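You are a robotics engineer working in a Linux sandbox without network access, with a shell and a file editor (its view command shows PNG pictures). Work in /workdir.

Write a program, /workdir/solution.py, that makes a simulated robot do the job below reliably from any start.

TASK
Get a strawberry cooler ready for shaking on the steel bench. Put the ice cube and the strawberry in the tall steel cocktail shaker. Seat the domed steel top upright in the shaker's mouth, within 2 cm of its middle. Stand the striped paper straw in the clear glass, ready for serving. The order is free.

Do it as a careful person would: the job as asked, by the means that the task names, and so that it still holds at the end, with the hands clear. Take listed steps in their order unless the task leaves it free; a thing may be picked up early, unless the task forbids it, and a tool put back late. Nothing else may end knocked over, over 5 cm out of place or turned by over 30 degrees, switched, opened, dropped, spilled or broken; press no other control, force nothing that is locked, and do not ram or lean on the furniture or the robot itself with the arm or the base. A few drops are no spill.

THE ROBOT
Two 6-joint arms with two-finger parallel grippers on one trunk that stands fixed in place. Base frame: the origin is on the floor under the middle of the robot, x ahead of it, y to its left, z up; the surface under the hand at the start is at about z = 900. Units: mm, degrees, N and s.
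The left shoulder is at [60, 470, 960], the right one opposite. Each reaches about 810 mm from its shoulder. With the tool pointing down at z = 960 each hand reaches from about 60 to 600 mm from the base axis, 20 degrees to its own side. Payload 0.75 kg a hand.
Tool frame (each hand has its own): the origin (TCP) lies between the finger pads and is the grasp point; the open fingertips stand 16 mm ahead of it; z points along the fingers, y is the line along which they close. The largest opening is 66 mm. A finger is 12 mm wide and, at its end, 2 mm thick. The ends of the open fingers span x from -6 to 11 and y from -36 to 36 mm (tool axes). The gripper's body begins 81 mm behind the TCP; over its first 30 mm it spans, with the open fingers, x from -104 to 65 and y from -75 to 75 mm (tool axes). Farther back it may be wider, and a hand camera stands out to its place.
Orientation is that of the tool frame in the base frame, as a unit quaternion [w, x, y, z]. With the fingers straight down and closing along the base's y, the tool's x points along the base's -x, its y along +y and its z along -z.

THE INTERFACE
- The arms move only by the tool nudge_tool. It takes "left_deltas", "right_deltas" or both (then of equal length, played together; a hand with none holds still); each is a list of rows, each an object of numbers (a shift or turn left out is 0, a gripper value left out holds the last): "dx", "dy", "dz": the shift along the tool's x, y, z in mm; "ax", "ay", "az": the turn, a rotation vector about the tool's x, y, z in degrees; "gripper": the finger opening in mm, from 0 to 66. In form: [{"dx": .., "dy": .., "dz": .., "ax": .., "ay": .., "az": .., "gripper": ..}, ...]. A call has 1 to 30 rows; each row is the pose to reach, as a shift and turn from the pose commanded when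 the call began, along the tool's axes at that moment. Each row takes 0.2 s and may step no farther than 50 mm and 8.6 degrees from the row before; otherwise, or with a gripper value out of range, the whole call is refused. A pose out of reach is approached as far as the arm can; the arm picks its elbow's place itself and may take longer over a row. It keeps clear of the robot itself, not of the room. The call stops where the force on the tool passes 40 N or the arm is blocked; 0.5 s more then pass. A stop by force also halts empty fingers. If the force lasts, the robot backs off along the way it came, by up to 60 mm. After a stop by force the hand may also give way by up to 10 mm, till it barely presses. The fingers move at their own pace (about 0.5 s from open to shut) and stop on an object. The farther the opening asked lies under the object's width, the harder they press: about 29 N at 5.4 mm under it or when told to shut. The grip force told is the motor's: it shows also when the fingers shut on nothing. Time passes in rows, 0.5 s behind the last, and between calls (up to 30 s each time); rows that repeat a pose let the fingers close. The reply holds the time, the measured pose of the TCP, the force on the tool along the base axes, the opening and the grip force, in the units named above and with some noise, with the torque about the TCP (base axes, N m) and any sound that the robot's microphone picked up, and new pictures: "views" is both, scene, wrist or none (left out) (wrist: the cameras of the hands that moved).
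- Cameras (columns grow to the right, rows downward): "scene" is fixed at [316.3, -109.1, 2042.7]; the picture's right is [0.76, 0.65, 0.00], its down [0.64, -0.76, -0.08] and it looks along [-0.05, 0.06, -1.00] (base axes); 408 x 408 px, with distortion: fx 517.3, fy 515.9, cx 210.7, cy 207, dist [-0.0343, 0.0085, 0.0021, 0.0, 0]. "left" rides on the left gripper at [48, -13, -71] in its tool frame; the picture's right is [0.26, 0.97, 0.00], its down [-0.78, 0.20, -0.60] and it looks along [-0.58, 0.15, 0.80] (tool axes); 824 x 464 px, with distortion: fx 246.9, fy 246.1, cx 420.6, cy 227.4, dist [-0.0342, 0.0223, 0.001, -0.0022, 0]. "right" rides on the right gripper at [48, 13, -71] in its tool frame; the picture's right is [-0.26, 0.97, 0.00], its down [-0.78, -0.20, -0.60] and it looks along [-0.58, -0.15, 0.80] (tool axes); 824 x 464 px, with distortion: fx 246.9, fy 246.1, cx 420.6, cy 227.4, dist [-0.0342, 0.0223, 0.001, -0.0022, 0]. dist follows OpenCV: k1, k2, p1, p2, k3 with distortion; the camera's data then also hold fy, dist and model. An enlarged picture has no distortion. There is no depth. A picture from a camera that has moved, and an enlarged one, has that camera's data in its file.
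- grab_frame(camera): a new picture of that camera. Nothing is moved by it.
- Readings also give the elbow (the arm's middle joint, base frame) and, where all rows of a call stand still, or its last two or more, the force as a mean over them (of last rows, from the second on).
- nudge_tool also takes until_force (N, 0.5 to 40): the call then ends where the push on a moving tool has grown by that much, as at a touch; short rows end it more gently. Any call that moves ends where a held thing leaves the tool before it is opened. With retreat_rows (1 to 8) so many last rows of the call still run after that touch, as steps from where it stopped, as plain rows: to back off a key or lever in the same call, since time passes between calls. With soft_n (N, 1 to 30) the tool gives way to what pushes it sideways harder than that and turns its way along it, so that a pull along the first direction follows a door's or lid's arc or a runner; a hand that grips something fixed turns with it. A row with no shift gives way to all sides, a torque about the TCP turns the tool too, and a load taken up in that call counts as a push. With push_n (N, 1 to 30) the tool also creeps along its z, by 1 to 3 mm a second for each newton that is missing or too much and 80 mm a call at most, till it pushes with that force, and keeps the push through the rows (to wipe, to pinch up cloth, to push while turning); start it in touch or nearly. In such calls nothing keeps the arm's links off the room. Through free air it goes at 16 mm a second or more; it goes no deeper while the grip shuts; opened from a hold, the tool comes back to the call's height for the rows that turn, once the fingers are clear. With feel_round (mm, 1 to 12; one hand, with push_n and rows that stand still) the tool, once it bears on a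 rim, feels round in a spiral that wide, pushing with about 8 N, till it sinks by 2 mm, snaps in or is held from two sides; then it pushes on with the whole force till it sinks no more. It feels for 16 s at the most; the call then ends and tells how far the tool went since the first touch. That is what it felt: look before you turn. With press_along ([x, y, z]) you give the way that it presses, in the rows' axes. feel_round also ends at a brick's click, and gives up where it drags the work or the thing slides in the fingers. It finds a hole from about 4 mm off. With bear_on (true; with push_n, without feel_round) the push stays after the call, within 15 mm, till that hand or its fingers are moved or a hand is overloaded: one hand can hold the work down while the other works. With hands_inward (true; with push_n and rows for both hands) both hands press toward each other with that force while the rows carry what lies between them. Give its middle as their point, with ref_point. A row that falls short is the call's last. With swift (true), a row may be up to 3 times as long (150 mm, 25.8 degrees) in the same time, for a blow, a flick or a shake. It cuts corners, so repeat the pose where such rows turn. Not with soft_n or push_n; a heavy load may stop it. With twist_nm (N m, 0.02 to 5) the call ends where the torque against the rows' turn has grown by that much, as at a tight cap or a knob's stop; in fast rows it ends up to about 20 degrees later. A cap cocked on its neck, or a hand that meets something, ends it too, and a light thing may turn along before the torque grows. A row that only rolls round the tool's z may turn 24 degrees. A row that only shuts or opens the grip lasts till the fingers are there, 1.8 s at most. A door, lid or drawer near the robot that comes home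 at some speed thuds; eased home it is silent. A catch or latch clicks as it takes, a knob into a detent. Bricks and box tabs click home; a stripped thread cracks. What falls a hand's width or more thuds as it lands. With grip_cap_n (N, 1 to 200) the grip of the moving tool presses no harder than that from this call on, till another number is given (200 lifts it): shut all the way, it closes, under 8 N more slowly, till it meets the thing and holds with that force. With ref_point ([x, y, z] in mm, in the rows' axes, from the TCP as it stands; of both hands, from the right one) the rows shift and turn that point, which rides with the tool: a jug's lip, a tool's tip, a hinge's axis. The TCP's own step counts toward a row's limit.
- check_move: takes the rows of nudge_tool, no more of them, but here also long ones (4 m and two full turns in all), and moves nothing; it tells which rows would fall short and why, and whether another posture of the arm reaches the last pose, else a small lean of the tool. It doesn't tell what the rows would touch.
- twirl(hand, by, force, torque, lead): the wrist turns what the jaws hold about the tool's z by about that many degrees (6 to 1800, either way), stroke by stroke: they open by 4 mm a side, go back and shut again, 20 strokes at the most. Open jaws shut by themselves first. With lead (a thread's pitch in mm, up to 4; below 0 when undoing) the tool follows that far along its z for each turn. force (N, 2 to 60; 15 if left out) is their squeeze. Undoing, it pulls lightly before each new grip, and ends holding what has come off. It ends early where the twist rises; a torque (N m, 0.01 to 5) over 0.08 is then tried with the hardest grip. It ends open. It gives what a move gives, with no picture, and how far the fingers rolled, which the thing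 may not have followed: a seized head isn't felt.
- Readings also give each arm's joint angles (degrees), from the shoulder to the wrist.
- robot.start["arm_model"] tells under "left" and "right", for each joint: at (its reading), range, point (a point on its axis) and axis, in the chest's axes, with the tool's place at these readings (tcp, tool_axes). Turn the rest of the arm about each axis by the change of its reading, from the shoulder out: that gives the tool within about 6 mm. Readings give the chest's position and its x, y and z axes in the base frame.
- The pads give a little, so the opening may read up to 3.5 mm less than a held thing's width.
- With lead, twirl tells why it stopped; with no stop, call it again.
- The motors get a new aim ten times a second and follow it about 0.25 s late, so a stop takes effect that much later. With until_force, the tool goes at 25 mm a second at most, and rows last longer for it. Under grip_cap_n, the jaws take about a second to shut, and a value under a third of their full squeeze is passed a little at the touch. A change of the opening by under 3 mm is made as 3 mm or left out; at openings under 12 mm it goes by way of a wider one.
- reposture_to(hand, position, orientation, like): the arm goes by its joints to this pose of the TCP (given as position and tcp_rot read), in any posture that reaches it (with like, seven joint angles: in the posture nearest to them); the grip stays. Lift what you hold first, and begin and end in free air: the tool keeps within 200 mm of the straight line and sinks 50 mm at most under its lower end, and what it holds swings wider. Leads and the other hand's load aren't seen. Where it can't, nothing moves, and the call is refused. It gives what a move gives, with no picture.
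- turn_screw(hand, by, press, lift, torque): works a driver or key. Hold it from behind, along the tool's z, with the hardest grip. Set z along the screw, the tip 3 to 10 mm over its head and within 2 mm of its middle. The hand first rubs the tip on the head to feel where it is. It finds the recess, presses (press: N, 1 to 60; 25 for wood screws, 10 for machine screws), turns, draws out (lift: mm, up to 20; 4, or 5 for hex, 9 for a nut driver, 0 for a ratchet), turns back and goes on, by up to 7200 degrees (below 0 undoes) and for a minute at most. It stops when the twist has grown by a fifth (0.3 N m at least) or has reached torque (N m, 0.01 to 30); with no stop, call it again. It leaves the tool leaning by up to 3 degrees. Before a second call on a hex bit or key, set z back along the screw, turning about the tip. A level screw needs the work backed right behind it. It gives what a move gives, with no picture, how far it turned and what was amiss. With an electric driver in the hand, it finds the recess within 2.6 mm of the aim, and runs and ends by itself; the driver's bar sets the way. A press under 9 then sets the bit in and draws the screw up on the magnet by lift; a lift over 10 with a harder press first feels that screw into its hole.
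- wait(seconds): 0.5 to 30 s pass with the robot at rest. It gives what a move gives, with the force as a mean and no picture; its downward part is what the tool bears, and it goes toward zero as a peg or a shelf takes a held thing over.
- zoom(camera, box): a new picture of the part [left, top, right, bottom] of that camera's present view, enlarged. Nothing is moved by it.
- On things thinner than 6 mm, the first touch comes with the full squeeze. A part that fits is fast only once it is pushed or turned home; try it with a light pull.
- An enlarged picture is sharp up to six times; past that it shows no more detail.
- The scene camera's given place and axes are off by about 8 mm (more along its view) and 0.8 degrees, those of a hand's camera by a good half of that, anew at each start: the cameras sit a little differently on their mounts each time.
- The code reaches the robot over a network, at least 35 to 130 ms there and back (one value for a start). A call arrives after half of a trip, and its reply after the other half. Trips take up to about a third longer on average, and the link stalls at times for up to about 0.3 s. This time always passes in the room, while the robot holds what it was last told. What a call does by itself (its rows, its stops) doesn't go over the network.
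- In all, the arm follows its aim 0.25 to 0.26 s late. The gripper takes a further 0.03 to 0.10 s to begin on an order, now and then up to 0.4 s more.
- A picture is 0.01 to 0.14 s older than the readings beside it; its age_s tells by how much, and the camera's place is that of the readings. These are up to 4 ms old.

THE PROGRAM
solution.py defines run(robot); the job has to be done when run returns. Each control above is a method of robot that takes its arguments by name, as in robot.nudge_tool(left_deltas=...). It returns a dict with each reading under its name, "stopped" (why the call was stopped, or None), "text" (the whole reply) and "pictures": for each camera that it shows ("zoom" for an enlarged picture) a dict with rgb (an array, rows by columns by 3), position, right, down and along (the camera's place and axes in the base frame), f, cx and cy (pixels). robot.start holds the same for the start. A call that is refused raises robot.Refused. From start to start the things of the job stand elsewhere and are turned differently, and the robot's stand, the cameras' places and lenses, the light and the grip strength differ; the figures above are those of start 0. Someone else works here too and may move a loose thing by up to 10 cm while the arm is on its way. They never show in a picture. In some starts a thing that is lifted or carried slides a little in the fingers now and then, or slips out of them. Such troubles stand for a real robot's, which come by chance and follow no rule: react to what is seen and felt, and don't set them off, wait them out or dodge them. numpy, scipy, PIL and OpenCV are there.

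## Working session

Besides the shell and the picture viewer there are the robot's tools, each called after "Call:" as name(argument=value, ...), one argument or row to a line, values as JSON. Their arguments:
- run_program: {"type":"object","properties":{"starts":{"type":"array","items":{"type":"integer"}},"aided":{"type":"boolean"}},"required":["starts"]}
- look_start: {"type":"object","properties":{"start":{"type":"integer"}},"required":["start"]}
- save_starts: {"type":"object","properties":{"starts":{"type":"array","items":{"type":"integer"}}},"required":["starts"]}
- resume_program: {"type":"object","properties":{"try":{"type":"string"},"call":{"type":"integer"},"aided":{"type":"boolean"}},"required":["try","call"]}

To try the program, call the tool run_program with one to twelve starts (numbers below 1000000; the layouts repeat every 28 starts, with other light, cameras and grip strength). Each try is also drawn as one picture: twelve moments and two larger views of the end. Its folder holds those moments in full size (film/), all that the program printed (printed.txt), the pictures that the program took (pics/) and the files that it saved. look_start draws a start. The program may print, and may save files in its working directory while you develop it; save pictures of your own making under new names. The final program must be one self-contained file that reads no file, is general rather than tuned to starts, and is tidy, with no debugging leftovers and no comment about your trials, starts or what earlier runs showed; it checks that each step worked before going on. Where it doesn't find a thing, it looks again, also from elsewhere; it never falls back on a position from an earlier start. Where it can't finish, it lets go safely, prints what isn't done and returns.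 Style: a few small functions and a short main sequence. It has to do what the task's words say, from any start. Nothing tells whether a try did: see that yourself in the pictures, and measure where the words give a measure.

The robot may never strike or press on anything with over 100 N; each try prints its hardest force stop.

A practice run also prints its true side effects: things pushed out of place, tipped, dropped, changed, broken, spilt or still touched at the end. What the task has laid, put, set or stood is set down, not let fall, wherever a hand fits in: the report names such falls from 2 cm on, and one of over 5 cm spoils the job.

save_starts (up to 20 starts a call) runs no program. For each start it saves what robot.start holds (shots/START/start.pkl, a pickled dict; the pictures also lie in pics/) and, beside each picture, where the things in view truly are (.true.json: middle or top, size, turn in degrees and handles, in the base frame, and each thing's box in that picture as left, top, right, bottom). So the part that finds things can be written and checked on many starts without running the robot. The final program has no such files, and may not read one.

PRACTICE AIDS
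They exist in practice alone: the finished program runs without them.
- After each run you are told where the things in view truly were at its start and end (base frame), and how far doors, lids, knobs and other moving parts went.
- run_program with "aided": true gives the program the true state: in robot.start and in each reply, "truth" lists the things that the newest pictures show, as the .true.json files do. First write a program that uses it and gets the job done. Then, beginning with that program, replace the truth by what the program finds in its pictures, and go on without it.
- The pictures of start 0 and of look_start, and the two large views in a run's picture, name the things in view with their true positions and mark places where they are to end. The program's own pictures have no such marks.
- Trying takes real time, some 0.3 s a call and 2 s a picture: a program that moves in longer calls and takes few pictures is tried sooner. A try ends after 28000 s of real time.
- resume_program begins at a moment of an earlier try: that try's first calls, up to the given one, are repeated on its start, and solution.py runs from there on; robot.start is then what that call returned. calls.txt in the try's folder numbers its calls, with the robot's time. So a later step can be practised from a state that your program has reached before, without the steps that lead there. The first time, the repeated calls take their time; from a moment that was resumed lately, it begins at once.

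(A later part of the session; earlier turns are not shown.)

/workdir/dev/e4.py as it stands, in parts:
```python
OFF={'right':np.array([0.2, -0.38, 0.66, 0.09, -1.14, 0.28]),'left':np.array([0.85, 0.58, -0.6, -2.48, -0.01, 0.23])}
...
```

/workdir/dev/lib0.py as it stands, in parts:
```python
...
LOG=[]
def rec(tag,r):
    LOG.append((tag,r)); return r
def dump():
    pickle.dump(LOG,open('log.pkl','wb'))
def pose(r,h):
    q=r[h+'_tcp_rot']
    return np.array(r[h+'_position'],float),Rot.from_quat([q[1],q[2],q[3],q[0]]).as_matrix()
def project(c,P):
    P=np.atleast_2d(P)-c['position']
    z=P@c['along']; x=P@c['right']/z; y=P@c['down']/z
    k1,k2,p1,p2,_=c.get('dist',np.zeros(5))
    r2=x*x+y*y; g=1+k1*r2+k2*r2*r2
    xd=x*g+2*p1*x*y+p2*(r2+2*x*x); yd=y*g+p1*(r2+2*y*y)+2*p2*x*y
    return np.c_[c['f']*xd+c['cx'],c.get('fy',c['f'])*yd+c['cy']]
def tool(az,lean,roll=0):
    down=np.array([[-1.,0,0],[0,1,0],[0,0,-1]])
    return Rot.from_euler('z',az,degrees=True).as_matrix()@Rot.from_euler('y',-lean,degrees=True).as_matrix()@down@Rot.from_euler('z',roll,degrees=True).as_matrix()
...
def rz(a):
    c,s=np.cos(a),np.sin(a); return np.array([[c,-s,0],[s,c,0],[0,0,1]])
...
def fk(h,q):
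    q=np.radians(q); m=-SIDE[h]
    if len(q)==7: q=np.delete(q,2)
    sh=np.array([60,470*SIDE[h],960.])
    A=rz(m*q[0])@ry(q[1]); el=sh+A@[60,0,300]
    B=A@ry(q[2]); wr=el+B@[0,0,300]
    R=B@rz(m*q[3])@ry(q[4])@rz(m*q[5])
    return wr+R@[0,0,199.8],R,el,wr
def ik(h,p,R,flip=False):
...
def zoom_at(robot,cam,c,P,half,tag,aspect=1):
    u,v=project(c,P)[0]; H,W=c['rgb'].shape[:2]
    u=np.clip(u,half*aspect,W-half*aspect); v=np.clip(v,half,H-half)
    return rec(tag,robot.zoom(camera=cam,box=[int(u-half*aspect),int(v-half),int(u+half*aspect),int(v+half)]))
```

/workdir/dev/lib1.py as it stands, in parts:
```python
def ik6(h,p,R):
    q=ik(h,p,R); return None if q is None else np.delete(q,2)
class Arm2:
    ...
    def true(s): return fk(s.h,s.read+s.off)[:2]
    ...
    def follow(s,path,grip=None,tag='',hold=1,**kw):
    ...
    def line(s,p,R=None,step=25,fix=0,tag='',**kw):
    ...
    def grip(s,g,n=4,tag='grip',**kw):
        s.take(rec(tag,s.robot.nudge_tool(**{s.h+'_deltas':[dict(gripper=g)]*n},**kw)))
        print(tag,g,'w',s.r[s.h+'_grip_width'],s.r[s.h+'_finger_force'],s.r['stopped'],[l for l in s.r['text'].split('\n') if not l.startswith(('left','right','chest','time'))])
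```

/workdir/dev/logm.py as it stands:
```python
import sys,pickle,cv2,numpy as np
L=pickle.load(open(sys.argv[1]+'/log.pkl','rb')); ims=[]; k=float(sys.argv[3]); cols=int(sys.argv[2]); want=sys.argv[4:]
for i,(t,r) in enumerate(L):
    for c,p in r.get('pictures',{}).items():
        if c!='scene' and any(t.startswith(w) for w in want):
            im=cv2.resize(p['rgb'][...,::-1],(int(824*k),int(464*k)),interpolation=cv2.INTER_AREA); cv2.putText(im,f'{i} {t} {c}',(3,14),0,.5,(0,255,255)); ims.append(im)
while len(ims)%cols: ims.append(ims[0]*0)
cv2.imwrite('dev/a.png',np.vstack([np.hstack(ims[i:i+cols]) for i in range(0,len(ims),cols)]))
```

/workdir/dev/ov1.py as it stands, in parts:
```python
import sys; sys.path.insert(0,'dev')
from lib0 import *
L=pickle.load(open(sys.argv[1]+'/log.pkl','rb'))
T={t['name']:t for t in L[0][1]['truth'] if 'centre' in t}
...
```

```bash
cd /workdir && python3 - <<'E'
s=open('dev/lib0.py').read()
s=s.replace("""def dump():
    pickle.dump(LOG,open('log.pkl','wb'))
""","""def dump():
    for t,r in LOG:
        for p in r.get('pictures',{}).values():
            if p['rgb'].ndim==3: p['rgb']=cv2.imencode('.jpg',p['rgb'],[cv2.IMWRITE_JPEG_QUALITY,99,cv2.IMWRITE_JPEG_SAMPLING_FACTOR,cv2.IMWRITE_JPEG_SAMPLING_FACTOR_444])[1]
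    pickle.dump(LOG,open('log.pkl','wb'))
def load(d):
    L=pickle.load(open(d+'/log.pkl','rb'))
    for e in L:
        for p in e[-1].get('pictures',{}).values():
            if p['rgb'].ndim<3: p['rgb']=cv2.imdecode(p['rgb'],1)
    return L
""")
open('dev/lib0.py','w').write(s)
s=open('dev/logm.py').read()
s=s.replace("import sys,pickle,cv2,numpy as np\nL=pickle.load(open(sys.argv[1]+'/log.pkl','rb'));","import sys; sys.path.insert(0,'dev')\nfrom lib0 import *\nL=load(sys.argv[1]);")
open('dev/logm.py','w').write(s)
E
cat > dev/e5.py <<'E'

def run(robot):
    s=rec('start',robot.start)
    T={t['name']:np.array(t['centre']) for t in s['truth'] if 'centre' in t}
    a=Arm2(robot,'right',OFF['right']); b=Arm2(robot,'left',OFF['left']); up=np.array([0,0,1.])
    def spy(h,P,tag,half=40,names=()):
        r=rec('spy',robot.grab_frame(camera=h)); z=zoom_at(robot,h,r['pictures'][h],P,half,tag,1.776)
        print('  ',tag,[(t['name'],t['centre'],t['tilt']) for t in r['truth'] if t['name'] in names and 'centre' in t])
    d=rz(np.radians(-3))[:,0]; G=np.r_[T['water glass'][:2],912]
    a.line([300,-300,1160],tool(40,20),tag='obs'); a.line([310,-130,1130],tool(60,45),tag='obs',views='wrist')
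    R=tool(-3,33); P=T['paper straw']-d*80-R@[4,0,6]
    b.line([300,200,1140],tool(-20,15),tag='via',grip=30)
    b.line(np.r_[P[:2],1080],R,tag='over')
    b.line(P+up*50,R,tag='pre',fix=2,views='wrist')
    b.line(P,R,step=10,tag='at',fix=2,views='wrist')
    b.grip(0,7,grip_cap_n=5,views='wrist')
    b.line(P+up*40,R,step=12,tag='lift',views='wrist')
    spy('right',P+up*40+d*80,'lifted',90,['paper straw'])
    dt=R.T@d; tip=np.array([4,0,6])+dt*180
    b.line(np.r_[P[:2],1150],R,tag='up')
    R2=tool(10,57,180); Q=G+up*110-R2@tip
    q0=b.read+b.off; q1=ik6('left',Q,R2); print(q0.round(),q1.round())
    path=[q0+(q1-q0)*t for t in np.arange(1,41)/40]
    print([ (fk('left',q)[0]+fk('left',q)[1]@tip).round() for q in path[::6]])
    b.follow(path[:20]); b.follow(path[20:])
    b.line(Q,R2,tag='above',views='both',fix=1)
    spy('right',G+up*150,'above',90,['paper straw'])
    b.line(G+up*30-R2@tip,R2,tag='in',step=15)
    R3=tool(10,57+15,180)
    b.line(G+up*3-R3@tip,R3,tag='down',step=8,fix=1,views='wrist')
    spy('right',G+up*90,'down',80,['paper straw'])
    b.grip(24,4,views='wrist')
    spy('right',G+up*90,'open',80,['paper straw'])
    p=b.true()[0]
    b.line(p+up*50,R3,tag='out',step=15,views='both')
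    spy('right',G+up*90,'out',80,['paper straw'])
    dump()
E
python3 - <<'E'
import sys; sys.path.insert(0,'/workdir/dev')
from lib0 import *
d=rz(np.radians(-3))[:,0];R=tool(-3,33); P=np.array([332,4,904])-d*80-R@[4,0,6]; tip=np.array([4,0,6])+R.T@d*180;G=np.array([439,130,912.]);up=np.array([0,0,1])
print(ik('left',P,R).round()); q0=ik('left',np.r_[P[:2],1150],R)
for az in(-120,-90,-60,-40,-20,10):
  for ln in (42,57,72):
    R2=tool(az,ln,180);Q=G+up*110-R2@tip; q1=ik('left',Q,R2); print(az,ln,(R2@R.T@d).round(2),q1.round(),ik('left',Q,R2,True).round()[4:])
print(q0.round())
E
```

```text
[ 80.  27.   0.  87. -37.  63.  93.]Traceback (most recent call last):
  File "<stdin>", line 7, in <module>
AttributeError: 'NoneType' object has no attribute 'round'
```

```bash
cd /workdir && python3 - <<'E'
import sys; sys.path.insert(0,'/workdir/dev')
from lib0 import *
np.set_printoptions(suppress=True)
d=rz(np.radians(-3))[:,0];R=tool(-3,33); P=np.array([332,4,904])-d*80-R@[4,0,6]; tip=np.array([4,0,6])+R.T@d*180;up=np.array([0,0,1])
print(ik('left',P,R).round()); q0=ik('left',np.r_[P[:2],1150],R);print(q0.round())
for G in np.array([[439,130,912.],[359,201,912],[617,178,912]]):
 for az in(-90,-60,-40,-20,10):
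  for ln in (57,):
    R2=tool(az,ln,180);Q=G+up*110-R2@tip; q1=ik('left',Q,R2)
    if q1 is not None: print(az,ln,(R2@R.T@d).round(2),q1.round(),ik('left',Q,R2,True).round()[4:],ik('left',Q-up*107,R2).round())
E
```

```text
[ 80.  27.   0.  87. -37.  63.  93.]
[ 80.  26.   0.  41. -33. 102.  67.]
-90 57 [-0.  0. -1.] [ 24.  12.   0.  64.  52.  79. 115.] [-128.  -79.  -65.] [24. 11.  0. 87. 57. 66. 97.]
-60 57 [-0.  0. -1.] [ 33.  -2.   0.  82.  30.  50. 144.] [-150.  -50.  -36.] [ 33.  -1.   0. 102.  44.  33. 125.]
-40 57 [-0.  0. -1.] [  43.   -4.    0.   85.   -4.   42. -176.] [176. -42.   4.] [  43.   -4.    0.  105.   -7.   22. -172.]
-20 57 [-0. -0. -1.] [  53.   -1.    0.   81.  -35.   53. -138.] [145. -53.  42.] [  53.   -0.    0.  101.  -48.   37. -119.]
10 57 [-0. -0. -1.] [  61.   15.    0.   61.  -53.   83. -113.] [127. -83.  67.] [ 61.  13.   0.  84. -57.  70. -95.]
-90 57 [-0.  0. -1.] [ 17.  -8.   0.  89.  54.  80. 107.] [-126.  -80.  -73.] [ 17.  -8.   0. 109.  59.  69.  89.]
-60 57 [-0.  0. -1.] [ 29. -21.   0. 102.  33.  52. 140.] [-147.  -52.  -40.] [ 29. -21.   0. 122.  47.  36. 121.]
-40 57 [-0.  0. -1.] [  43.  -24.    0.  104.   -4.   43. -175.] [176. -43.   5.] [  43.  -24.    0.  125.   -8.   23. -171.]
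-20 57 [-0. -0. -1.] [  57.  -20.    0.  101.  -38.   55. -133.] [142. -55.  47.] [  57.  -20.    0.  121.  -52.   40. -114.]
10 57 [-0. -0. -1.] [  67.   -6.    0.   87.  -55.   84. -105.] [125. -84.  75.] [ 67.  -5.   0. 107. -59.  73. -87.]
-60 57 [-0.  0. -1.] [ 17.  37.   0.  23.  37.  75. 142.] [-143.  -75.  -38.] [ 17.  27.   0.  62.  46.  53. 121.]
-40 57 [-0.  0. -1.] [ 23.  24.   0.  46.  17.  55. 160.] [-163.  -55.  -20.] [ 23.  20.   0.  73.  26.  34. 148.]
-20 57 [-0. -0. -1.] [  31.   23.    0.   48.  -11.   53. -167.] [169. -53.  13.] [  31.   20.    0.   74.  -17.   31. -159.]
```

```bash
cd /workdir && sed -i 's/tool(10,57,180)/tool(-62,57,180)/; s/tool(10,57+15,180)/tool(-62,57+15,180)/' dev/e5.py && cat dev/lib0.py dev/lib1.py dev/e5.py > solution.py && grep -n "^OFF" dev/*.py
```

```text
dev/e4.py:1:OFF={'right':np.array([0.2, -0.38, 0.66, 0.09, -1.14, 0.28]),'left':np.array([0.85, 0.58, -0.6, -2.48, -0.01, 0.23])}
```

```bash
cd /workdir && head -1 dev/e4.py >> dev/lib1.py && cat dev/lib0.py dev/lib1.py dev/e5.py > solution.py
```

```text
(no output)
```

Call:
run_program(
  starts=[0],
  aided=true,
)

```text
start 0: the program ran to its end; ended at 48 s after 32 calls; force stops 0; side effects: straw broken; picture: runs/007_start0/film.png
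truly, at the start (base frame, mm): ice cube middle [451.0, -231.0, 912.0], turned -171.0 degrees; cocktail shaker middle [448.0, -79.0, 971.0], turned 126.0 degrees; hulled strawberry middle [287.0, -161.0, 916.0], turned 33.0 degrees; shaker top middle [321.0, -303.0, 946.0], turned 89.0 degrees; paper straw middle [332.0, 4.0, 904.0], turned -93.0 degrees; water glass top [439.0, 130.0, 912.0], turned 150.0 degrees; probe thermometer middle [467.0, 393.0, 909.0], turned -93.0 degrees; mini oven temperature dial middle [566.0, -555.0, 1093.0], turned to 0.0 degrees (shut 0.0, open 270.0); mini oven timer dial middle [566.0, -555.0, 994.0], turned to 0.0 degrees (shut 0.0, open 270.0); mini oven door middle [591.0, -336.0, 1044.0], turned to -0.0 degrees (shut 0.0, open 88.0); microwave door middle [576.0, 303.0, 1051.0], turned to 0.0 degrees (shut 0.0, open 100.0); soup bowl middle [433.0, 795.0, 926.0], turned -92.0 degrees; water glass middle [439.0, 130.0, 949.0], turned 150.0 degrees
truly, at the end (base frame, mm): ice cube middle [451.0, -231.0, 912.0], turned -171.0 degrees; cocktail shaker middle [448.0, -79.0, 971.0], turned 126.0 degrees; hulled strawberry middle [287.0, -161.0, 916.0], turned 33.0 degrees; shaker top middle [321.0, -303.0, 946.0], turned 89.0 degrees; paper straw middle [424.0, 154.0, 1000.0], turned 28.0 degrees; water glass top [439.0, 130.0, 912.0], turned 150.0 degrees; microwave time dial middle [538.0, 60.0, 1057.0], turned to 0.0 degrees (shut 0.0, open 330.0); water glass middle [439.0, 130.0, 949.0], turned 150.0 degrees; microwave door middle [576.0, 303.0, 1051.0], turned to 0.0 degrees (shut 0.0, open 100.0); microwave stop button middle [548.0, 82.0, 950.0], slid to -0.0 (shut 0.0, open 2.0); microwave start button middle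 [545.0, 38.0, 950.0], slid to -0.0 (shut 0.0, open 2.0); probe thermometer middle [467.0, 393.0, 909.0], turned -93.0 degrees; mini oven door middle [591.0, -336.0, 1044.0], turned to -0.0 degrees (shut 0.0, open 88.0); microwave turntable middle [755.0, 285.0, 949.0], turned to 0.0 degrees (shut 0.0, open 90.0)
truly, parts that move: mini oven temperature dial turns from 0 (shut) to 270 (open) degrees: 0 at the start, 0 to 0 on the way, 0 at the end; mini oven timer dial turns from 0 (shut) to 270 (open) degrees: 0 at the start, 0 to 0 on the way, 0 at the end; mini oven door turns from 0 (shut) to 88 (open) degrees: -0 at the start, -0 to -0 on the way, -0 at the end; microwave door turns from 0 (shut) to 100 (open) degrees: 0 at the start, 0 to 0 on the way, 0 at the end; microwave time dial turns from 0 (shut) to 330 (open) degrees: 0 at the start, 0 to 0 on the way, 0 at the end; microwave start button slides from 0 (shut) to 2 (open) mm: -0 at the start, -0 to -0 on the way, -0 at the end; microwave stop button slides from 0 (shut) to 2 (open) mm: -0 at the start, -0 to -0 on the way, -0 at the end; microwave turntable turns from 0 (shut) to 90 (open) degrees: 0 at the start, 0 to 0 on the way, 0 at the end
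obs [ 300. -300. 1160.] [-2.5 -1.9  0.2] w 66.0 0.0 [-0.9, -2.0, 3.6]
obs [ 310. -130. 1130.] [0.8 0.3 0.6] w 66.0 0.2 [1.8, 0.5, 7.9]
via [ 300.  200. 1140.] [-1.6  1.3  0.6] w 29.9 0.0 [-7.5, 10.9, -10.0]
over [ 252.    8. 1080.] [ 0.1  0.3 -3.9] w 29.9 0.0 [-3.7, 22.5, -10.8]
pre [252.   8. 961.] [ 1.2 -0.4  0. ] [ 1.5  0.9 -1.4] [ 1.  -0.3  2.5] w 29.9 0.0 [-0.2, 0.6, -8.3]
at [252.   8. 911.] [ 1.6 -0.3 -1.3] [ 2.2 -0.2  0.4] [0.3 1.8 0.7] w 29.9 0.1 [3.2, -17.6, -5.0]
grip 0 w 7.1 3.6 None []
lift [252.   8. 951.] [1.  2.1 1.6] w 7.3 3.8 [0.9, 3.0, -9.7]
   lifted [('paper straw', [333.0, 4.0, 945.0], 90)]
up [ 252.    8. 1150.] [-1.4 -3.  -0.9] w 4.9 6.9 [-3.9, 27.8, -18.1]
[ 80.  27.  40. -33. 102.  66.] [ 32.  -1.  82.  33.  51. 141.]
[array([4.360e+02, 1.000e+00, 1.138e+03]), array([ 465.,   36., 1108.]), array([ 479.,   73., 1076.]), array([ 479.,  104., 1046.]), array([ 469.,  126., 1023.]), array([ 454.,  135., 1010.]), array([ 442.,  134., 1014.])]
above [ 436.  136. 1202.] [-0.1  0.4  1.2] [-0.2 -0.4  0.7] w 4.9 7.1 [-14.0, 8.7, -10.7]
   above [('paper straw', [440.0, 126.0, 1123.0], 2)]
in [ 436.  136. 1122.] [2.6 2.6 2.8] w 4.9 7.4 [2.0, -2.9, 8.9]
down [ 414.  177. 1087.] [ 1.8 -1.7 -2.2] [0.2 0.5 0.2] w 4.9 7.2 [14.1, -8.2, 1.3]
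   down [('paper straw', [427.0, 148.0, 1013.0], 17)]
grip 24 w 24.0 0.0 None []
   open [('paper straw', [424.0, 154.0, 1000.0], 31)]
out [ 414.  178. 1137.] [-0.5  0.3 -2.3] w 24.0 0.1 [-0.1, 0.0, -7.9]
   out [('paper straw', [424.0, 154.0, 1000.0], 31)]
```

```bash
cd /workdir && python3 dev/logm.py runs/007_start0 3 0.6 pre at grip lift above down open out && python3 - <<'E'
import sys; sys.path.insert(0,'/workdir/dev')
from lib0 import *
for t,r in load('runs/007_start0'):
    if t in('grip','lift','up'): print(t,[l for l in r['text'].split('\n') if not l.startswith(('right','chest'))])
E
cat runs/007_start0/calls.txt | sed -n 10,22p
```

```text
grip ['time: 21.5', 'left_position: [252.0, 17.2, 909.5]', 'left_tcp_rot: [0.264, 0.009, 0.965, -0.003]', 'left_ft_force: [4.9, -20.5, -0.3]', 'left_mean force: [3.8, -18.1, -1.92]', 'left_wrist_torque: [0.25, 0.09, 0.19]', 'left_grip_width: 7.1', 'left_finger_force: 3.6', 'left_joint angles: [78.6, 26.1, 0.0, 87.8, -33.8, 63.2, 92.3]', 'left_elbow: [97.0, 287.8, 1203.0]', "left joints allow a turn about the tool's z of: [260.0, -80.0]"]
lift ['time: 23.1', 'left_position: [252.6, 15.8, 950.2]', 'left_tcp_rot: [0.265, 0.012, 0.964, -0.003]', 'left_ft_force: [0.9, 3.0, -9.7]', 'left_wrist_torque: [-0.26, -0.11, -0.2]', 'left_grip_width: 7.3', 'left_finger_force: 3.8', 'left_joint angles: [78.6, 23.5, 0.0, 83.8, -32.2, 68.7, 88.1]', 'left_elbow: [94.0, 298.9, 1210.8]', "left joints allow a turn about the tool's z of: [260.0, -80.0]"]
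up ['time: 26.2', 'left_position: [250.5, 7.4, 1146.8]', 'left_tcp_rot: [0.266, 0.029, 0.963, -0.009]', 'left_ft_force: [-3.9, 27.8, -18.1]', 'left_wrist_torque: [-0.35, -0.01, -0.19]', 'left_grip_width: 4.9', 'left_finger_force: 6.9', 'left_joint angles: [79.1, 26.8, 0.0, 40.2, -30.6, 102.4, 66.0]', 'left_elbow: [95.9, 285.1, 1200.8]', "left joints allow a turn about the tool's z of: [240.0, -110.0]"]
grip ['time: 45.7', 'left_position: [417.3, 184.0, 1091.5]', 'left_tcp_rot: [0.311, 0.697, -0.392, 0.514]', 'left_ft_force: [14.5, -7.4, 1.3]', 'left_mean force: [13.99, -7.39, 1.41]', 'left_wrist_torque: [0.23, -0.02, 0.23]', 'left_grip_width: 24.0', 'left_finger_force: 0.0', 'left_joint angles: [24.3, -8.8, 0.0, 122.0, 94.9, 34.8, 74.3]', 'left_elbow: [72.0, 465.1, 1266.0]', "left joints allow a turn about the tool's z of: [250.0, -100.0]"]
10 18.1 s nudge_tool
11 21.5 s nudge_tool
12 23.1 s nudge_tool
13 23.2 s grab_frame
14 23.3 s zoom
15 26.2 s nudge_tool
16 31.0 s nudge_tool
17 35.8 s nudge_tool
18 36.8 s nudge_tool
19 37.8 s nudge_tool
20 37.8 s grab_frame
21 37.9 s zoom
22 39.9 s nudge_tool
```

View /workdir/dev/a.png

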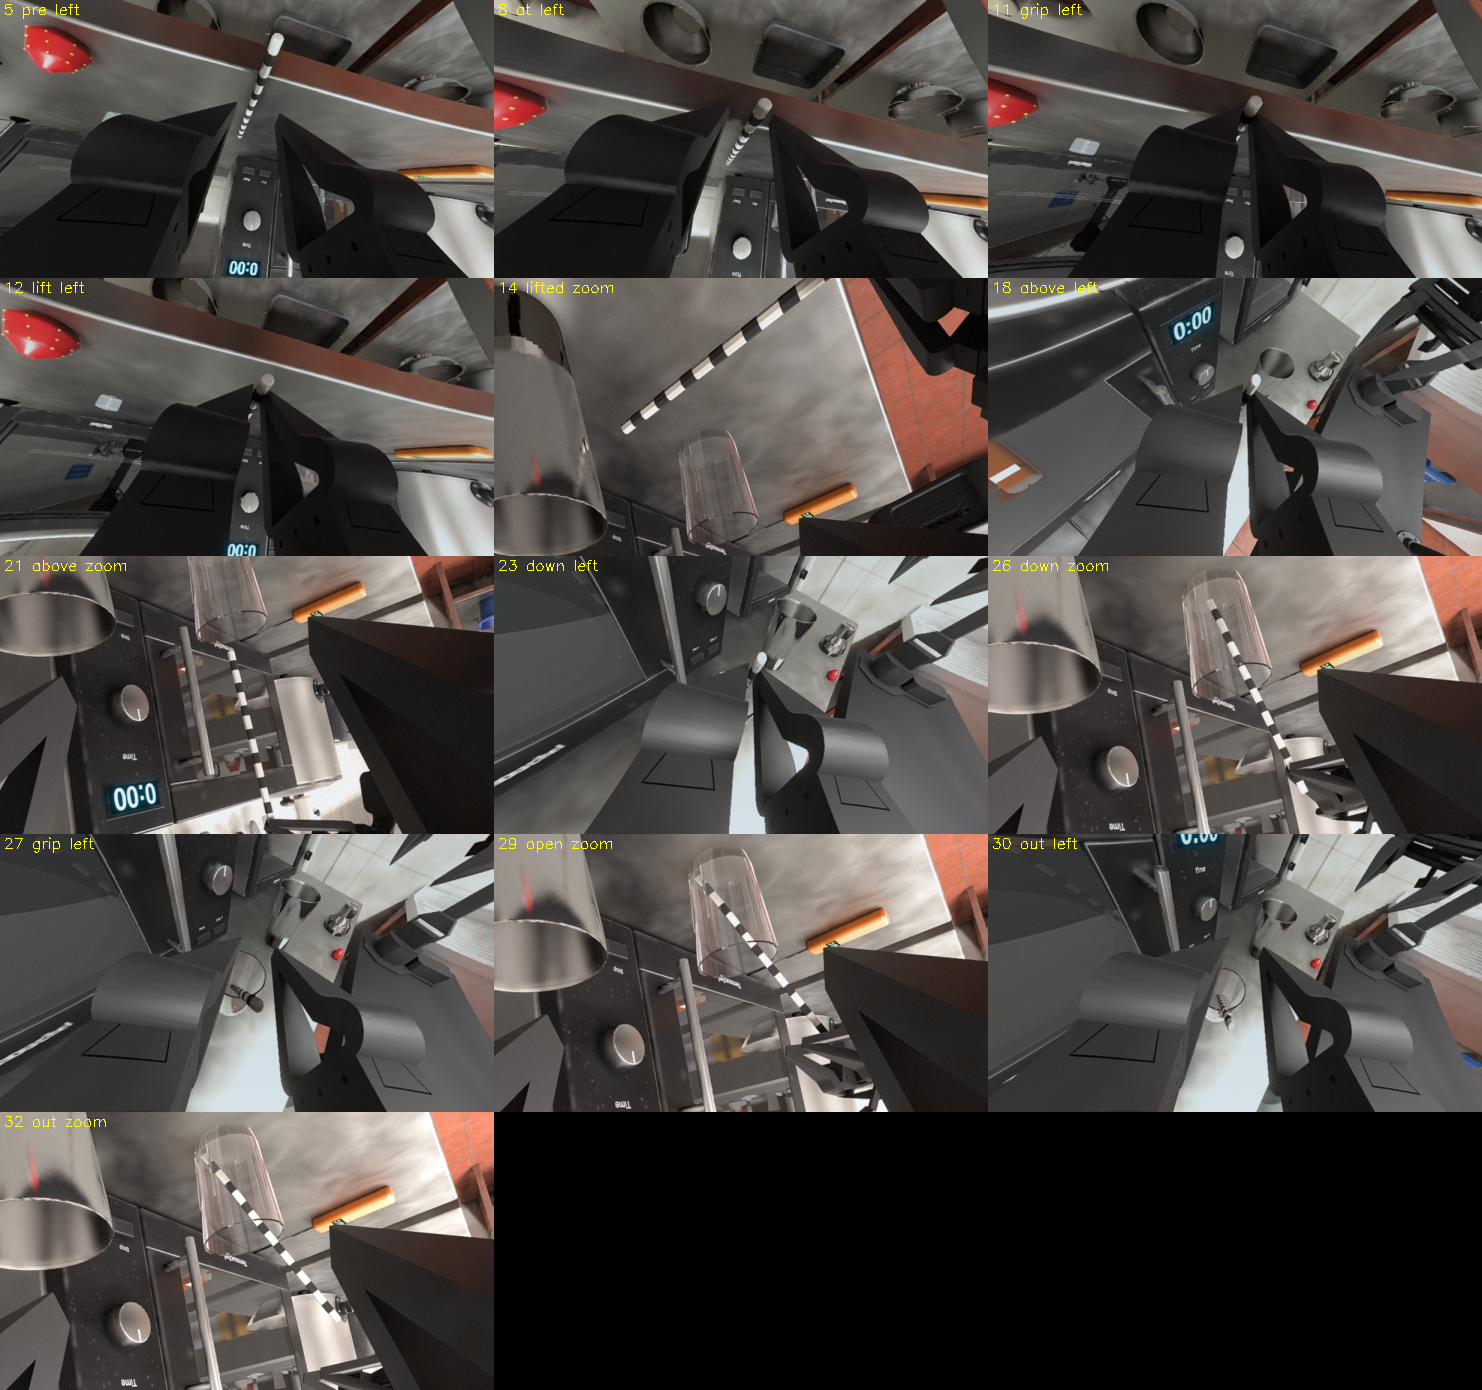

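View /workdir/runs/007_start0/film.png

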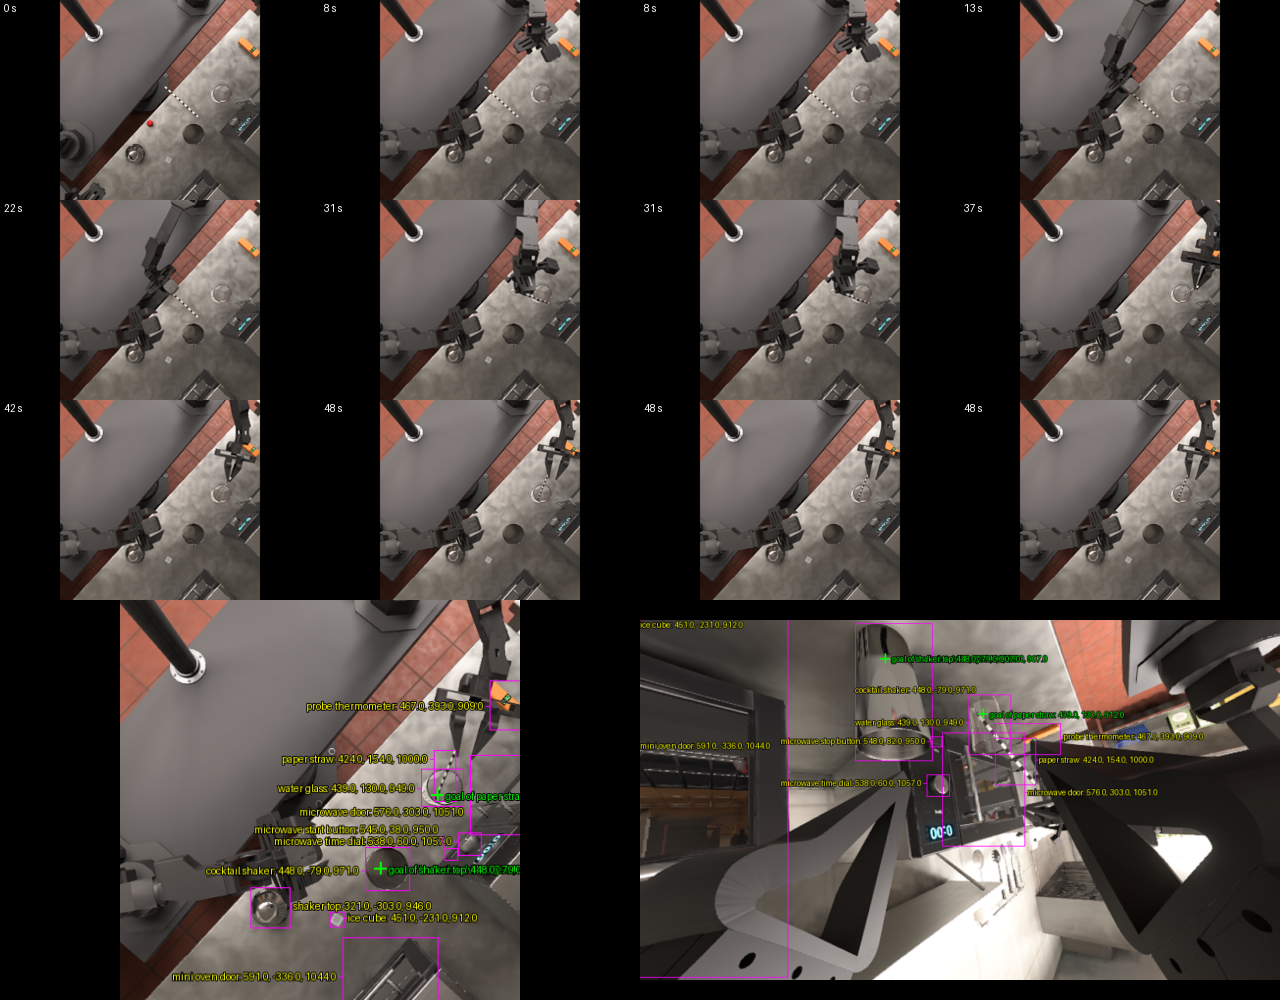

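```bash
cd /workdir && cat > dev/e6.py <<'E'

def run(robot):
    b=Arm2(robot,'left',OFF['left']); up=np.array([0,0,1.])
    P,R=b.true()
    b.grip(0,7,grip_cap_n=CAP)
    for i in range(3): r=robot.wait(seconds=1); print(r['left_grip_width'],r['left_finger_force'],end=' | ')
    for z in(40,80,140,240,100,240,100):
        b.line(P+up*z,R,tag='lift')
    for i in range(3): r=robot.wait(seconds=8); print(r['left_grip_width'],r['left_finger_force'],end=' | ')
    r=robot.grab_frame(camera='scene'); print([t for t in r['truth'] if 'straw' in t['name'] and 'paper' in t['name']])
    b.line(P+up*1,R,tag='down')
    b.grip(25)
E
(cat dev/lib0.py dev/lib1.py; echo CAP=3; cat dev/e6.py) > solution.py
```

```text
(no output)
```

Call:
resume_program(
  try="007_start0",
  call=10,
  aided=true,
)

```text
start 0: the program ran to its end; ended at 67 s after 17 calls; force stops 0; side effects: none; picture: runs/008_start0/film.png
truly, at the start (base frame, mm): ice cube middle [451.0, -231.0, 912.0], turned -171.0 degrees; cocktail shaker middle [448.0, -79.0, 971.0], turned 126.0 degrees; hulled strawberry middle [287.0, -161.0, 916.0], turned 33.0 degrees; shaker top middle [321.0, -303.0, 946.0], turned 89.0 degrees; paper straw middle [332.0, 4.0, 904.0], turned -93.0 degrees; water glass top [439.0, 130.0, 912.0], turned 150.0 degrees; probe thermometer middle [467.0, 393.0, 909.0], turned -93.0 degrees; mini oven temperature dial middle [566.0, -555.0, 1093.0], turned to 0.0 degrees (shut 0.0, open 270.0); mini oven timer dial middle [566.0, -555.0, 994.0], turned to 0.0 degrees (shut 0.0, open 270.0); mini oven door middle [591.0, -336.0, 1044.0], turned to -0.0 degrees (shut 0.0, open 88.0); microwave door middle [576.0, 303.0, 1051.0], turned to 0.0 degrees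 (shut 0.0, open 100.0); soup bowl middle [433.0, 795.0, 926.0], turned -92.0 degrees; water glass middle [439.0, 130.0, 949.0], turned 150.0 degrees
truly, at the end (base frame, mm): ice cube middle [451.0, -231.0, 912.0], turned -171.0 degrees; cocktail shaker middle [448.0, -79.0, 971.0], turned 126.0 degrees; shaker top middle [321.0, -303.0, 946.0], turned 89.0 degrees; paper straw middle [333.0, 4.0, 904.0], turned -94.0 degrees; water glass top [439.0, 130.0, 912.0], turned 150.0 degrees; water glass middle [439.0, 130.0, 949.0], turned 150.0 degrees; microwave start button middle [545.0, 38.0, 950.0], slid to -0.0 (shut 0.0, open 2.0); microwave time dial middle [538.0, 60.0, 1057.0], turned to 0.0 degrees (shut 0.0, open 330.0); microwave stop button middle [548.0, 82.0, 950.0], slid to -0.0 (shut 0.0, open 2.0); mini oven door middle [591.0, -336.0, 1044.0], turned to -0.0 degrees (shut 0.0, open 88.0); probe thermometer middle [467.0, 393.0, 909.0], turned -93.0 degrees
truly, parts that move: mini oven temperature dial turns from 0 (shut) to 270 (open) degrees: 0 at the start, 0 to 0 on the way, 0 at the end; mini oven timer dial turns from 0 (shut) to 270 (open) degrees: 0 at the start, 0 to 0 on the way, 0 at the end; mini oven door turns from 0 (shut) to 88 (open) degrees: -0 at the start, -0 to -0 on the way, -0 at the end; microwave door turns from 0 (shut) to 100 (open) degrees: 0 at the start, 0 to 0 on the way, 0 at the end; microwave time dial turns from 0 (shut) to 330 (open) degrees: 0 at the start, 0 to 0 on the way, 0 at the end; microwave start button slides from 0 (shut) to 2 (open) mm: -0 at the start, -0 to -0 on the way, -0 at the end; microwave stop button slides from 0 (shut) to 2 (open) mm: -0 at the start, -0 to -0 on the way, -0 at the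 end
grip 0 w 7.1 3.6 None []
7.3 3.6 | 7.3 3.8 | 7.3 4.2 | lift [253.  10. 952.] [-0.7  3.4 17.1] w 7.3 3.5 [0.5, 1.2, -9.8]
lift [253.  10. 992.] [-0.8 -0.1 -1.4] w 7.3 3.2 [-3.8, 19.8, -4.9]
lift [ 253.   10. 1052.] [-0.3 -0.8  2.5] w 7.3 3.8 [-0.4, -0.8, -8.3]
lift [ 253.   10. 1152.] [-0.4 -3.  -0.4] w 7.1 3.5 [-5.5, 26.7, -18.9]
lift [ 253.   10. 1012.] [-2.2  2.8  0.1] w 7.3 3.2 [0.3, -3.8, 6.6]
lift [ 253.   10. 1152.] [ 0.1 -0.4 -1.7] w 7.3 3.1 [-5.7, 26.3, -17.7]
lift [ 253.   10. 1012.] [-1.2  1.9  1.6] w 7.3 3.1 [-0.6, -4.6, 8.0]
7.3 3.4 | 7.3 3.8 | 7.3 3.5 | [{'name': 'paper straw', 'centre': [331.0, 6.0, 1003.0], 'size': [8.0, 8.0, 200.0], 'yaw': -94.0, 'tilt': 88, 'foot_top_z': [996.0, 1010.0]}]
down [253.  10. 913.] [ 1.3 -0.4 -0.5] w 7.5 3.6 [0.9, -4.6, 6.5]
grip 25 w 25.3 0.0 None []
```

```bash
cd /workdir && cat > dev/e6.py <<'E'

def run(robot):
    b=Arm2(robot,'left',OFF['left']); up=np.array([0,0,1.])
    for cap in (1,1.5,2,2.5,3,3.5,4):
        b.grip(0,7,grip_cap_n=cap)
        for i in range(4): r=robot.wait(seconds=10); print(r['left_grip_width'],r['left_finger_force'],end=' | ')
        b.grip(25)
E
(cat dev/lib0.py dev/lib1.py; cat dev/e6.py) > solution.py
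```

```text
(no output)
```

Call:
resume_program(
  try="007_start0",
  call=10,
  aided=true,
)

```text
start 0: the program ran to its end; ended at 348 s after 42 calls; force stops 0; side effects: straw broken; picture: runs/009_start0/film.png
truly, at the start (base frame, mm): ice cube middle [451.0, -231.0, 912.0], turned -171.0 degrees; cocktail shaker middle [448.0, -79.0, 971.0], turned 126.0 degrees; hulled strawberry middle [287.0, -161.0, 916.0], turned 33.0 degrees; shaker top middle [321.0, -303.0, 946.0], turned 89.0 degrees; paper straw middle [332.0, 4.0, 904.0], turned -93.0 degrees; water glass top [439.0, 130.0, 912.0], turned 150.0 degrees; probe thermometer middle [467.0, 393.0, 909.0], turned -93.0 degrees; mini oven temperature dial middle [566.0, -555.0, 1093.0], turned to 0.0 degrees (shut 0.0, open 270.0); mini oven timer dial middle [566.0, -555.0, 994.0], turned to 0.0 degrees (shut 0.0, open 270.0); mini oven door middle [591.0, -336.0, 1044.0], turned to -0.0 degrees (shut 0.0, open 88.0); microwave door middle [576.0, 303.0, 1051.0], turned to 0.0 degrees (shut 0.0, open 100.0); soup bowl middle [433.0, 795.0, 926.0], turned -92.0 degrees; water glass middle [439.0, 130.0, 949.0], turned 150.0 degrees
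truly, at the end (base frame, mm): ice cube middle [451.0, -231.0, 912.0], turned -171.0 degrees; cocktail shaker middle [448.0, -79.0, 971.0], turned 126.0 degrees; hulled strawberry middle [287.0, -161.0, 916.0], turned 33.0 degrees; shaker top middle [321.0, -303.0, 946.0], turned 89.0 degrees; paper straw middle [332.0, 4.0, 902.0], turned -94.0 degrees; water glass top [439.0, 130.0, 912.0], turned 150.0 degrees; water glass middle [439.0, 130.0, 949.0], turned 150.0 degrees; microwave start button middle [545.0, 38.0, 950.0], slid to -0.0 (shut 0.0, open 2.0); microwave time dial middle [538.0, 60.0, 1057.0], turned to 0.0 degrees (shut 0.0, open 330.0); microwave stop button middle [548.0, 82.0, 950.0], slid to -0.0 (shut 0.0, open 2.0); mini oven door middle [591.0, -336.0, 1044.0], turned to -0.0 degrees (shut 0.0, open 88.0); probe thermometer middle [467.0, 393.0, 909.0], turned -93.0 degrees
truly, parts that move: mini oven temperature dial turns from 0 (shut) to 270 (open) degrees: 0 at the start, 0 to 0 on the way, 0 at the end; mini oven timer dial turns from 0 (shut) to 270 (open) degrees: 0 at the start, 0 to 0 on the way, 0 at the end; mini oven door turns from 0 (shut) to 88 (open) degrees: -0 at the start, -0 to -0 on the way, -0 at the end; microwave door turns from 0 (shut) to 100 (open) degrees: 0 at the start, 0 to 0 on the way, 0 at the end; microwave start button slides from 0 (shut) to 2 (open) mm: -0 at the start, -0 to -0 on the way, -0 at the end; microwave time dial turns from 0 (shut) to 330 (open) degrees: 0 at the start, 0 to 0 on the way, 0 at the end; microwave stop button slides from 0 (shut) to 2 (open) mm: -0 at the start, -0 to -0 on the way, -0 at the end
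grip 0 w 5.1 3.2 None []
5.1 3.4 | 5.1 3.4 | 5.1 3.4 | 5.1 3.1 | grip 25 w 25.2 0.1 None []
grip 0 w 4.9 3.4 None []
4.9 3.2 | 4.9 3.4 | 4.9 2.7 | 4.9 3.2 | grip 25 w 24.8 0.1 None []
grip 0 w 5.4 3.6 None []
5.4 3.3 | 5.4 3.3 | 5.4 3.9 | 5.4 4.1 | grip 25 w 25.3 0.0 None []
grip 0 w 5.3 4.1 None []
5.3 4.5 | 5.3 4.2 | 5.3 3.9 | 5.3 3.7 | grip 25 w 25.3 0.0 None []
grip 0 w 5.3 3.6 None []
5.3 4.2 | 5.3 3.9 | 5.3 3.7 | 5.3 4.1 | grip 25 w 25.3 0.0 None []
grip 0 w 5.3 4.2 None []
5.3 3.6 | 5.3 4.4 | 5.3 3.6 | 5.3 3.8 | grip 25 w 25.3 0.0 None []
grip 0 w 5.3 4.4 None []
5.3 3.8 | 5.3 4.6 | 5.3 4.4 | 5.3 4.4 | grip 25 w 25.3 0.0 None []
```

```bash
cd /workdir && cat > dev/e6.py <<'E'

def run(robot):
    def g(w,n=4,**kw):
        r=robot.nudge_tool(left_deltas=[dict(gripper=w)]*n,**kw); return r
    for w in (8.4,8.1,7.8,7.6,7.4,7.2,7.0,6.8,6.6,6.4,6.2,6.0,5.7,5.4):
        o=g(16)['left_grip_width']; r=g(w); out=[(r['left_grip_width'],r['left_finger_force'])]
        for i in range(3): r=robot.wait(seconds=1); out.append((r['left_grip_width'],r['left_finger_force']))
        print(w,o,out)
E
(cat dev/lib0.py dev/lib1.py; cat dev/e6.py) > solution.py
```

```text
(no output)
```

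Call:
resume_program(
  try="007_start0",
  call=10,
  aided=true,
)

```text
start 0: the program ran to its end; ended at 134 s after 70 calls; force stops 0; side effects: straw broken; straw is still touched; picture: runs/010_start0/film.png
truly, at the start (base frame, mm): ice cube middle [451.0, -231.0, 912.0], turned -171.0 degrees; cocktail shaker middle [448.0, -79.0, 971.0], turned 126.0 degrees; hulled strawberry middle [287.0, -161.0, 916.0], turned 33.0 degrees; shaker top middle [321.0, -303.0, 946.0], turned 89.0 degrees; paper straw middle [332.0, 4.0, 904.0], turned -93.0 degrees; water glass top [439.0, 130.0, 912.0], turned 150.0 degrees; probe thermometer middle [467.0, 393.0, 909.0], turned -93.0 degrees; mini oven temperature dial middle [566.0, -555.0, 1093.0], turned to 0.0 degrees (shut 0.0, open 270.0); mini oven timer dial middle [566.0, -555.0, 994.0], turned to 0.0 degrees (shut 0.0, open 270.0); mini oven door middle [591.0, -336.0, 1044.0], turned to -0.0 degrees (shut 0.0, open 88.0); microwave door middle [576.0, 303.0, 1051.0], turned to 0.0 degrees (shut 0.0, open 100.0); soup bowl middle [433.0, 795.0, 926.0], turned -92.0 degrees; water glass middle [439.0, 130.0, 949.0], turned 150.0 degrees
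truly, at the end (base frame, mm): ice cube middle [451.0, -231.0, 912.0], turned -171.0 degrees; cocktail shaker middle [448.0, -79.0, 971.0], turned 126.0 degrees; hulled strawberry middle [287.0, -161.0, 916.0], turned 33.0 degrees; shaker top middle [321.0, -303.0, 946.0], turned 89.0 degrees; paper straw middle [332.0, 5.0, 904.0], turned -94.0 degrees; water glass top [439.0, 130.0, 912.0], turned 150.0 degrees; water glass middle [439.0, 130.0, 949.0], turned 150.0 degrees; microwave start button middle [545.0, 38.0, 950.0], slid to -0.0 (shut 0.0, open 2.0); microwave time dial middle [538.0, 60.0, 1057.0], turned to 0.0 degrees (shut 0.0, open 330.0); microwave stop button middle [548.0, 82.0, 950.0], slid to -0.0 (shut 0.0, open 2.0); mini oven door middle [591.0, -336.0, 1044.0], turned to -0.0 degrees (shut 0.0, open 88.0); probe thermometer middle [467.0, 393.0, 909.0], turned -93.0 degrees
truly, parts that move: mini oven temperature dial turns from 0 (shut) to 270 (open) degrees: 0 at the start, 0 to 0 on the way, 0 at the end; mini oven timer dial turns from 0 (shut) to 270 (open) degrees: 0 at the start, 0 to 0 on the way, 0 at the end; mini oven door turns from 0 (shut) to 88 (open) degrees: -0 at the start, -0 to -0 on the way, -0 at the end; microwave door turns from 0 (shut) to 100 (open) degrees: 0 at the start, 0 to 0 on the way, 0 at the end; microwave start button slides from 0 (shut) to 2 (open) mm: -0 at the start, -0 to -0 on the way, -0 at the end; microwave time dial turns from 0 (shut) to 330 (open) degrees: 0 at the start, 0 to 0 on the way, 0 at the end; microwave stop button slides from 0 (shut) to 2 (open) mm: -0 at the start, -0 to -0 on the way, -0 at the end
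8.4 16.0 [(8.0, 0.1), (8.0, 0.1), (8.0, 0.1), (8.0, 0.0)]
8.1 16.0 [(8.0, 0.0), (8.0, 0.1), (8.0, 0.1), (8.0, 0.2)]
7.8 16.0 [(8.0, 0.0), (8.0, 0.0), (8.0, 0.0), (8.0, 0.2)]
7.6 16.0 [(8.0, 0.0), (8.0, 0.1), (8.0, 0.0), (8.0, 0.0)]
7.4 16.0 [(8.0, 0.0), (8.0, 0.0), (8.0, 0.0), (8.0, 0.2)]
7.2 16.0 [(8.2, 0.0), (8.2, 0.0), (8.2, 0.0), (8.2, 0.1)]
7.0 16.2 [(7.5, 3.7), (7.5, 3.7), (7.5, 3.6), (7.5, 4.0)]
6.8 16.3 [(7.5, 0.0), (7.5, 0.1), (7.5, 0.1), (7.5, 0.0)]
6.6 15.5 [(7.0, 0.0), (7.0, 0.0), (7.0, 0.0), (7.0, 0.2)]
6.4 16.0 [(6.3, 0.4), (6.3, 0.1), (6.3, 0.9), (6.3, 0.9)]
6.2 16.3 [(6.6, 0.1), (6.6, 0.0), (6.6, 0.1), (6.6, 0.0)]
6.0 15.6 [(6.0, 1.8), (6.0, 2.7), (6.0, 2.0), (6.0, 2.3)]
5.7 16.0 [(6.1, 0.1), (6.1, 0.1), (6.1, 0.1), (6.1, 0.2)]
5.4 16.2 [(5.4, 2.7), (5.4, 2.2), (5.4, 2.6), (5.4, 3.1)]
```

```bash
cd /workdir && cat > dev/e6.py <<'E'

def run(robot):
    def g(w,n=4,**kw):
        r=robot.nudge_tool(left_deltas=[dict(gripper=w)]*n,**kw); return r
    rng=np.random.default_rng(1)
    for cap in (3,3,2.5,3.5,2,4):
        out=[]
        for i in range(12):
            o=g(float(rng.uniform(14,34)),1); r=g(0,3,grip_cap_n=cap); out.append('%.0f>%.1f/%.1f(%.1f)'%(o['left_grip_width'],r['left_grip_width'],r['left_finger_force'],r['time']-o['time']))
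            if r['left_grip_width']<5.6: break
        print(cap,*out)
        if r['left_grip_width']<5.6: break
    g(25)
E
(cat dev/lib0.py dev/lib1.py; cat dev/e6.py) > solution.py
```

```text
(no output)
```

Call:
resume_program(
  try="007_start0",
  call=10,
  aided=true,
)

```text
start 0: the program ran to its end; ended at 34 s after 9 calls; force stops 0; side effects: straw broken; picture: runs/011_start0/film.png
truly, at the start (base frame, mm): ice cube middle [451.0, -231.0, 912.0], turned -171.0 degrees; cocktail shaker middle [448.0, -79.0, 971.0], turned 126.0 degrees; hulled strawberry middle [287.0, -161.0, 916.0], turned 33.0 degrees; shaker top middle [321.0, -303.0, 946.0], turned 89.0 degrees; paper straw middle [332.0, 4.0, 904.0], turned -93.0 degrees; water glass top [439.0, 130.0, 912.0], turned 150.0 degrees; probe thermometer middle [467.0, 393.0, 909.0], turned -93.0 degrees; mini oven temperature dial middle [566.0, -555.0, 1093.0], turned to 0.0 degrees (shut 0.0, open 270.0); mini oven timer dial middle [566.0, -555.0, 994.0], turned to 0.0 degrees (shut 0.0, open 270.0); mini oven door middle [591.0, -336.0, 1044.0], turned to -0.0 degrees (shut 0.0, open 88.0); microwave door middle [576.0, 303.0, 1051.0], turned to 0.0 degrees (shut 0.0, open 100.0); soup bowl middle [433.0, 795.0, 926.0], turned -92.0 degrees; water glass middle [439.0, 130.0, 949.0], turned 150.0 degrees
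truly, at the end (base frame, mm): ice cube middle [451.0, -231.0, 912.0], turned -171.0 degrees; cocktail shaker middle [448.0, -79.0, 971.0], turned 126.0 degrees; hulled strawberry middle [287.0, -161.0, 916.0], turned 33.0 degrees; shaker top middle [321.0, -303.0, 946.0], turned 89.0 degrees; paper straw middle [332.0, 3.0, 904.0], turned -94.0 degrees; water glass top [439.0, 130.0, 912.0], turned 150.0 degrees; water glass middle [439.0, 130.0, 949.0], turned 150.0 degrees; microwave start button middle [545.0, 38.0, 950.0], slid to -0.0 (shut 0.0, open 2.0); microwave time dial middle [538.0, 60.0, 1057.0], turned to 0.0 degrees (shut 0.0, open 330.0); microwave stop button middle [548.0, 82.0, 950.0], slid to -0.0 (shut 0.0, open 2.0); mini oven door middle [591.0, -336.0, 1044.0], turned to -0.0 degrees (shut 0.0, open 88.0); probe thermometer middle [467.0, 393.0, 909.0], turned -93.0 degrees
truly, parts that move: mini oven temperature dial turns from 0 (shut) to 270 (open) degrees: 0 at the start, 0 to 0 on the way, 0 at the end; mini oven timer dial turns from 0 (shut) to 270 (open) degrees: 0 at the start, 0 to 0 on the way, 0 at the end; mini oven door turns from 0 (shut) to 88 (open) degrees: -0 at the start, -0 to -0 on the way, -0 at the end; microwave door turns from 0 (shut) to 100 (open) degrees: 0 at the start, 0 to 0 on the way, 0 at the end; microwave start button slides from 0 (shut) to 2 (open) mm: -0 at the start, -0 to -0 on the way, -0 at the end; microwave time dial turns from 0 (shut) to 330 (open) degrees: 0 at the start, 0 to 0 on the way, 0 at the end; microwave stop button slides from 0 (shut) to 2 (open) mm: -0 at the start, -0 to -0 on the way, -0 at the end
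3 24>7.1/3.8(2.2) 33>6.3/4.4(3.5) 17>6.3/4.4(1.8) 33>5.3/4.4(3.5)
```

```bash
cd /workdir && cat > dev/e6.py <<'E'

def run(robot):
    def g(w,n=4,**kw):
        r=robot.nudge_tool(left_deltas=[dict(gripper=w)]*n,**kw); return r
    rng=np.random.default_rng(1)
    for w in (7.8,7.4,7.0,6.6,6.2,5.5):
        out=[]
        for i in range(10):
            o=g(float(rng.uniform(14,34)),1); r=g(w,3,grip_cap_n=3); out.append('%.0f>%.1f/%.1f(%.1f)'%(o['left_grip_width'],r['left_grip_width'],r['left_finger_force'],r['time']-o['time']))
            if r['left_grip_width']<5.6: break
        print(w,*out)
        if r['left_grip_width']<5.6: break
    g(25)
E
(cat dev/lib0.py dev/lib1.py; cat dev/e6.py) > solution.py
```

```text
(no output)
```

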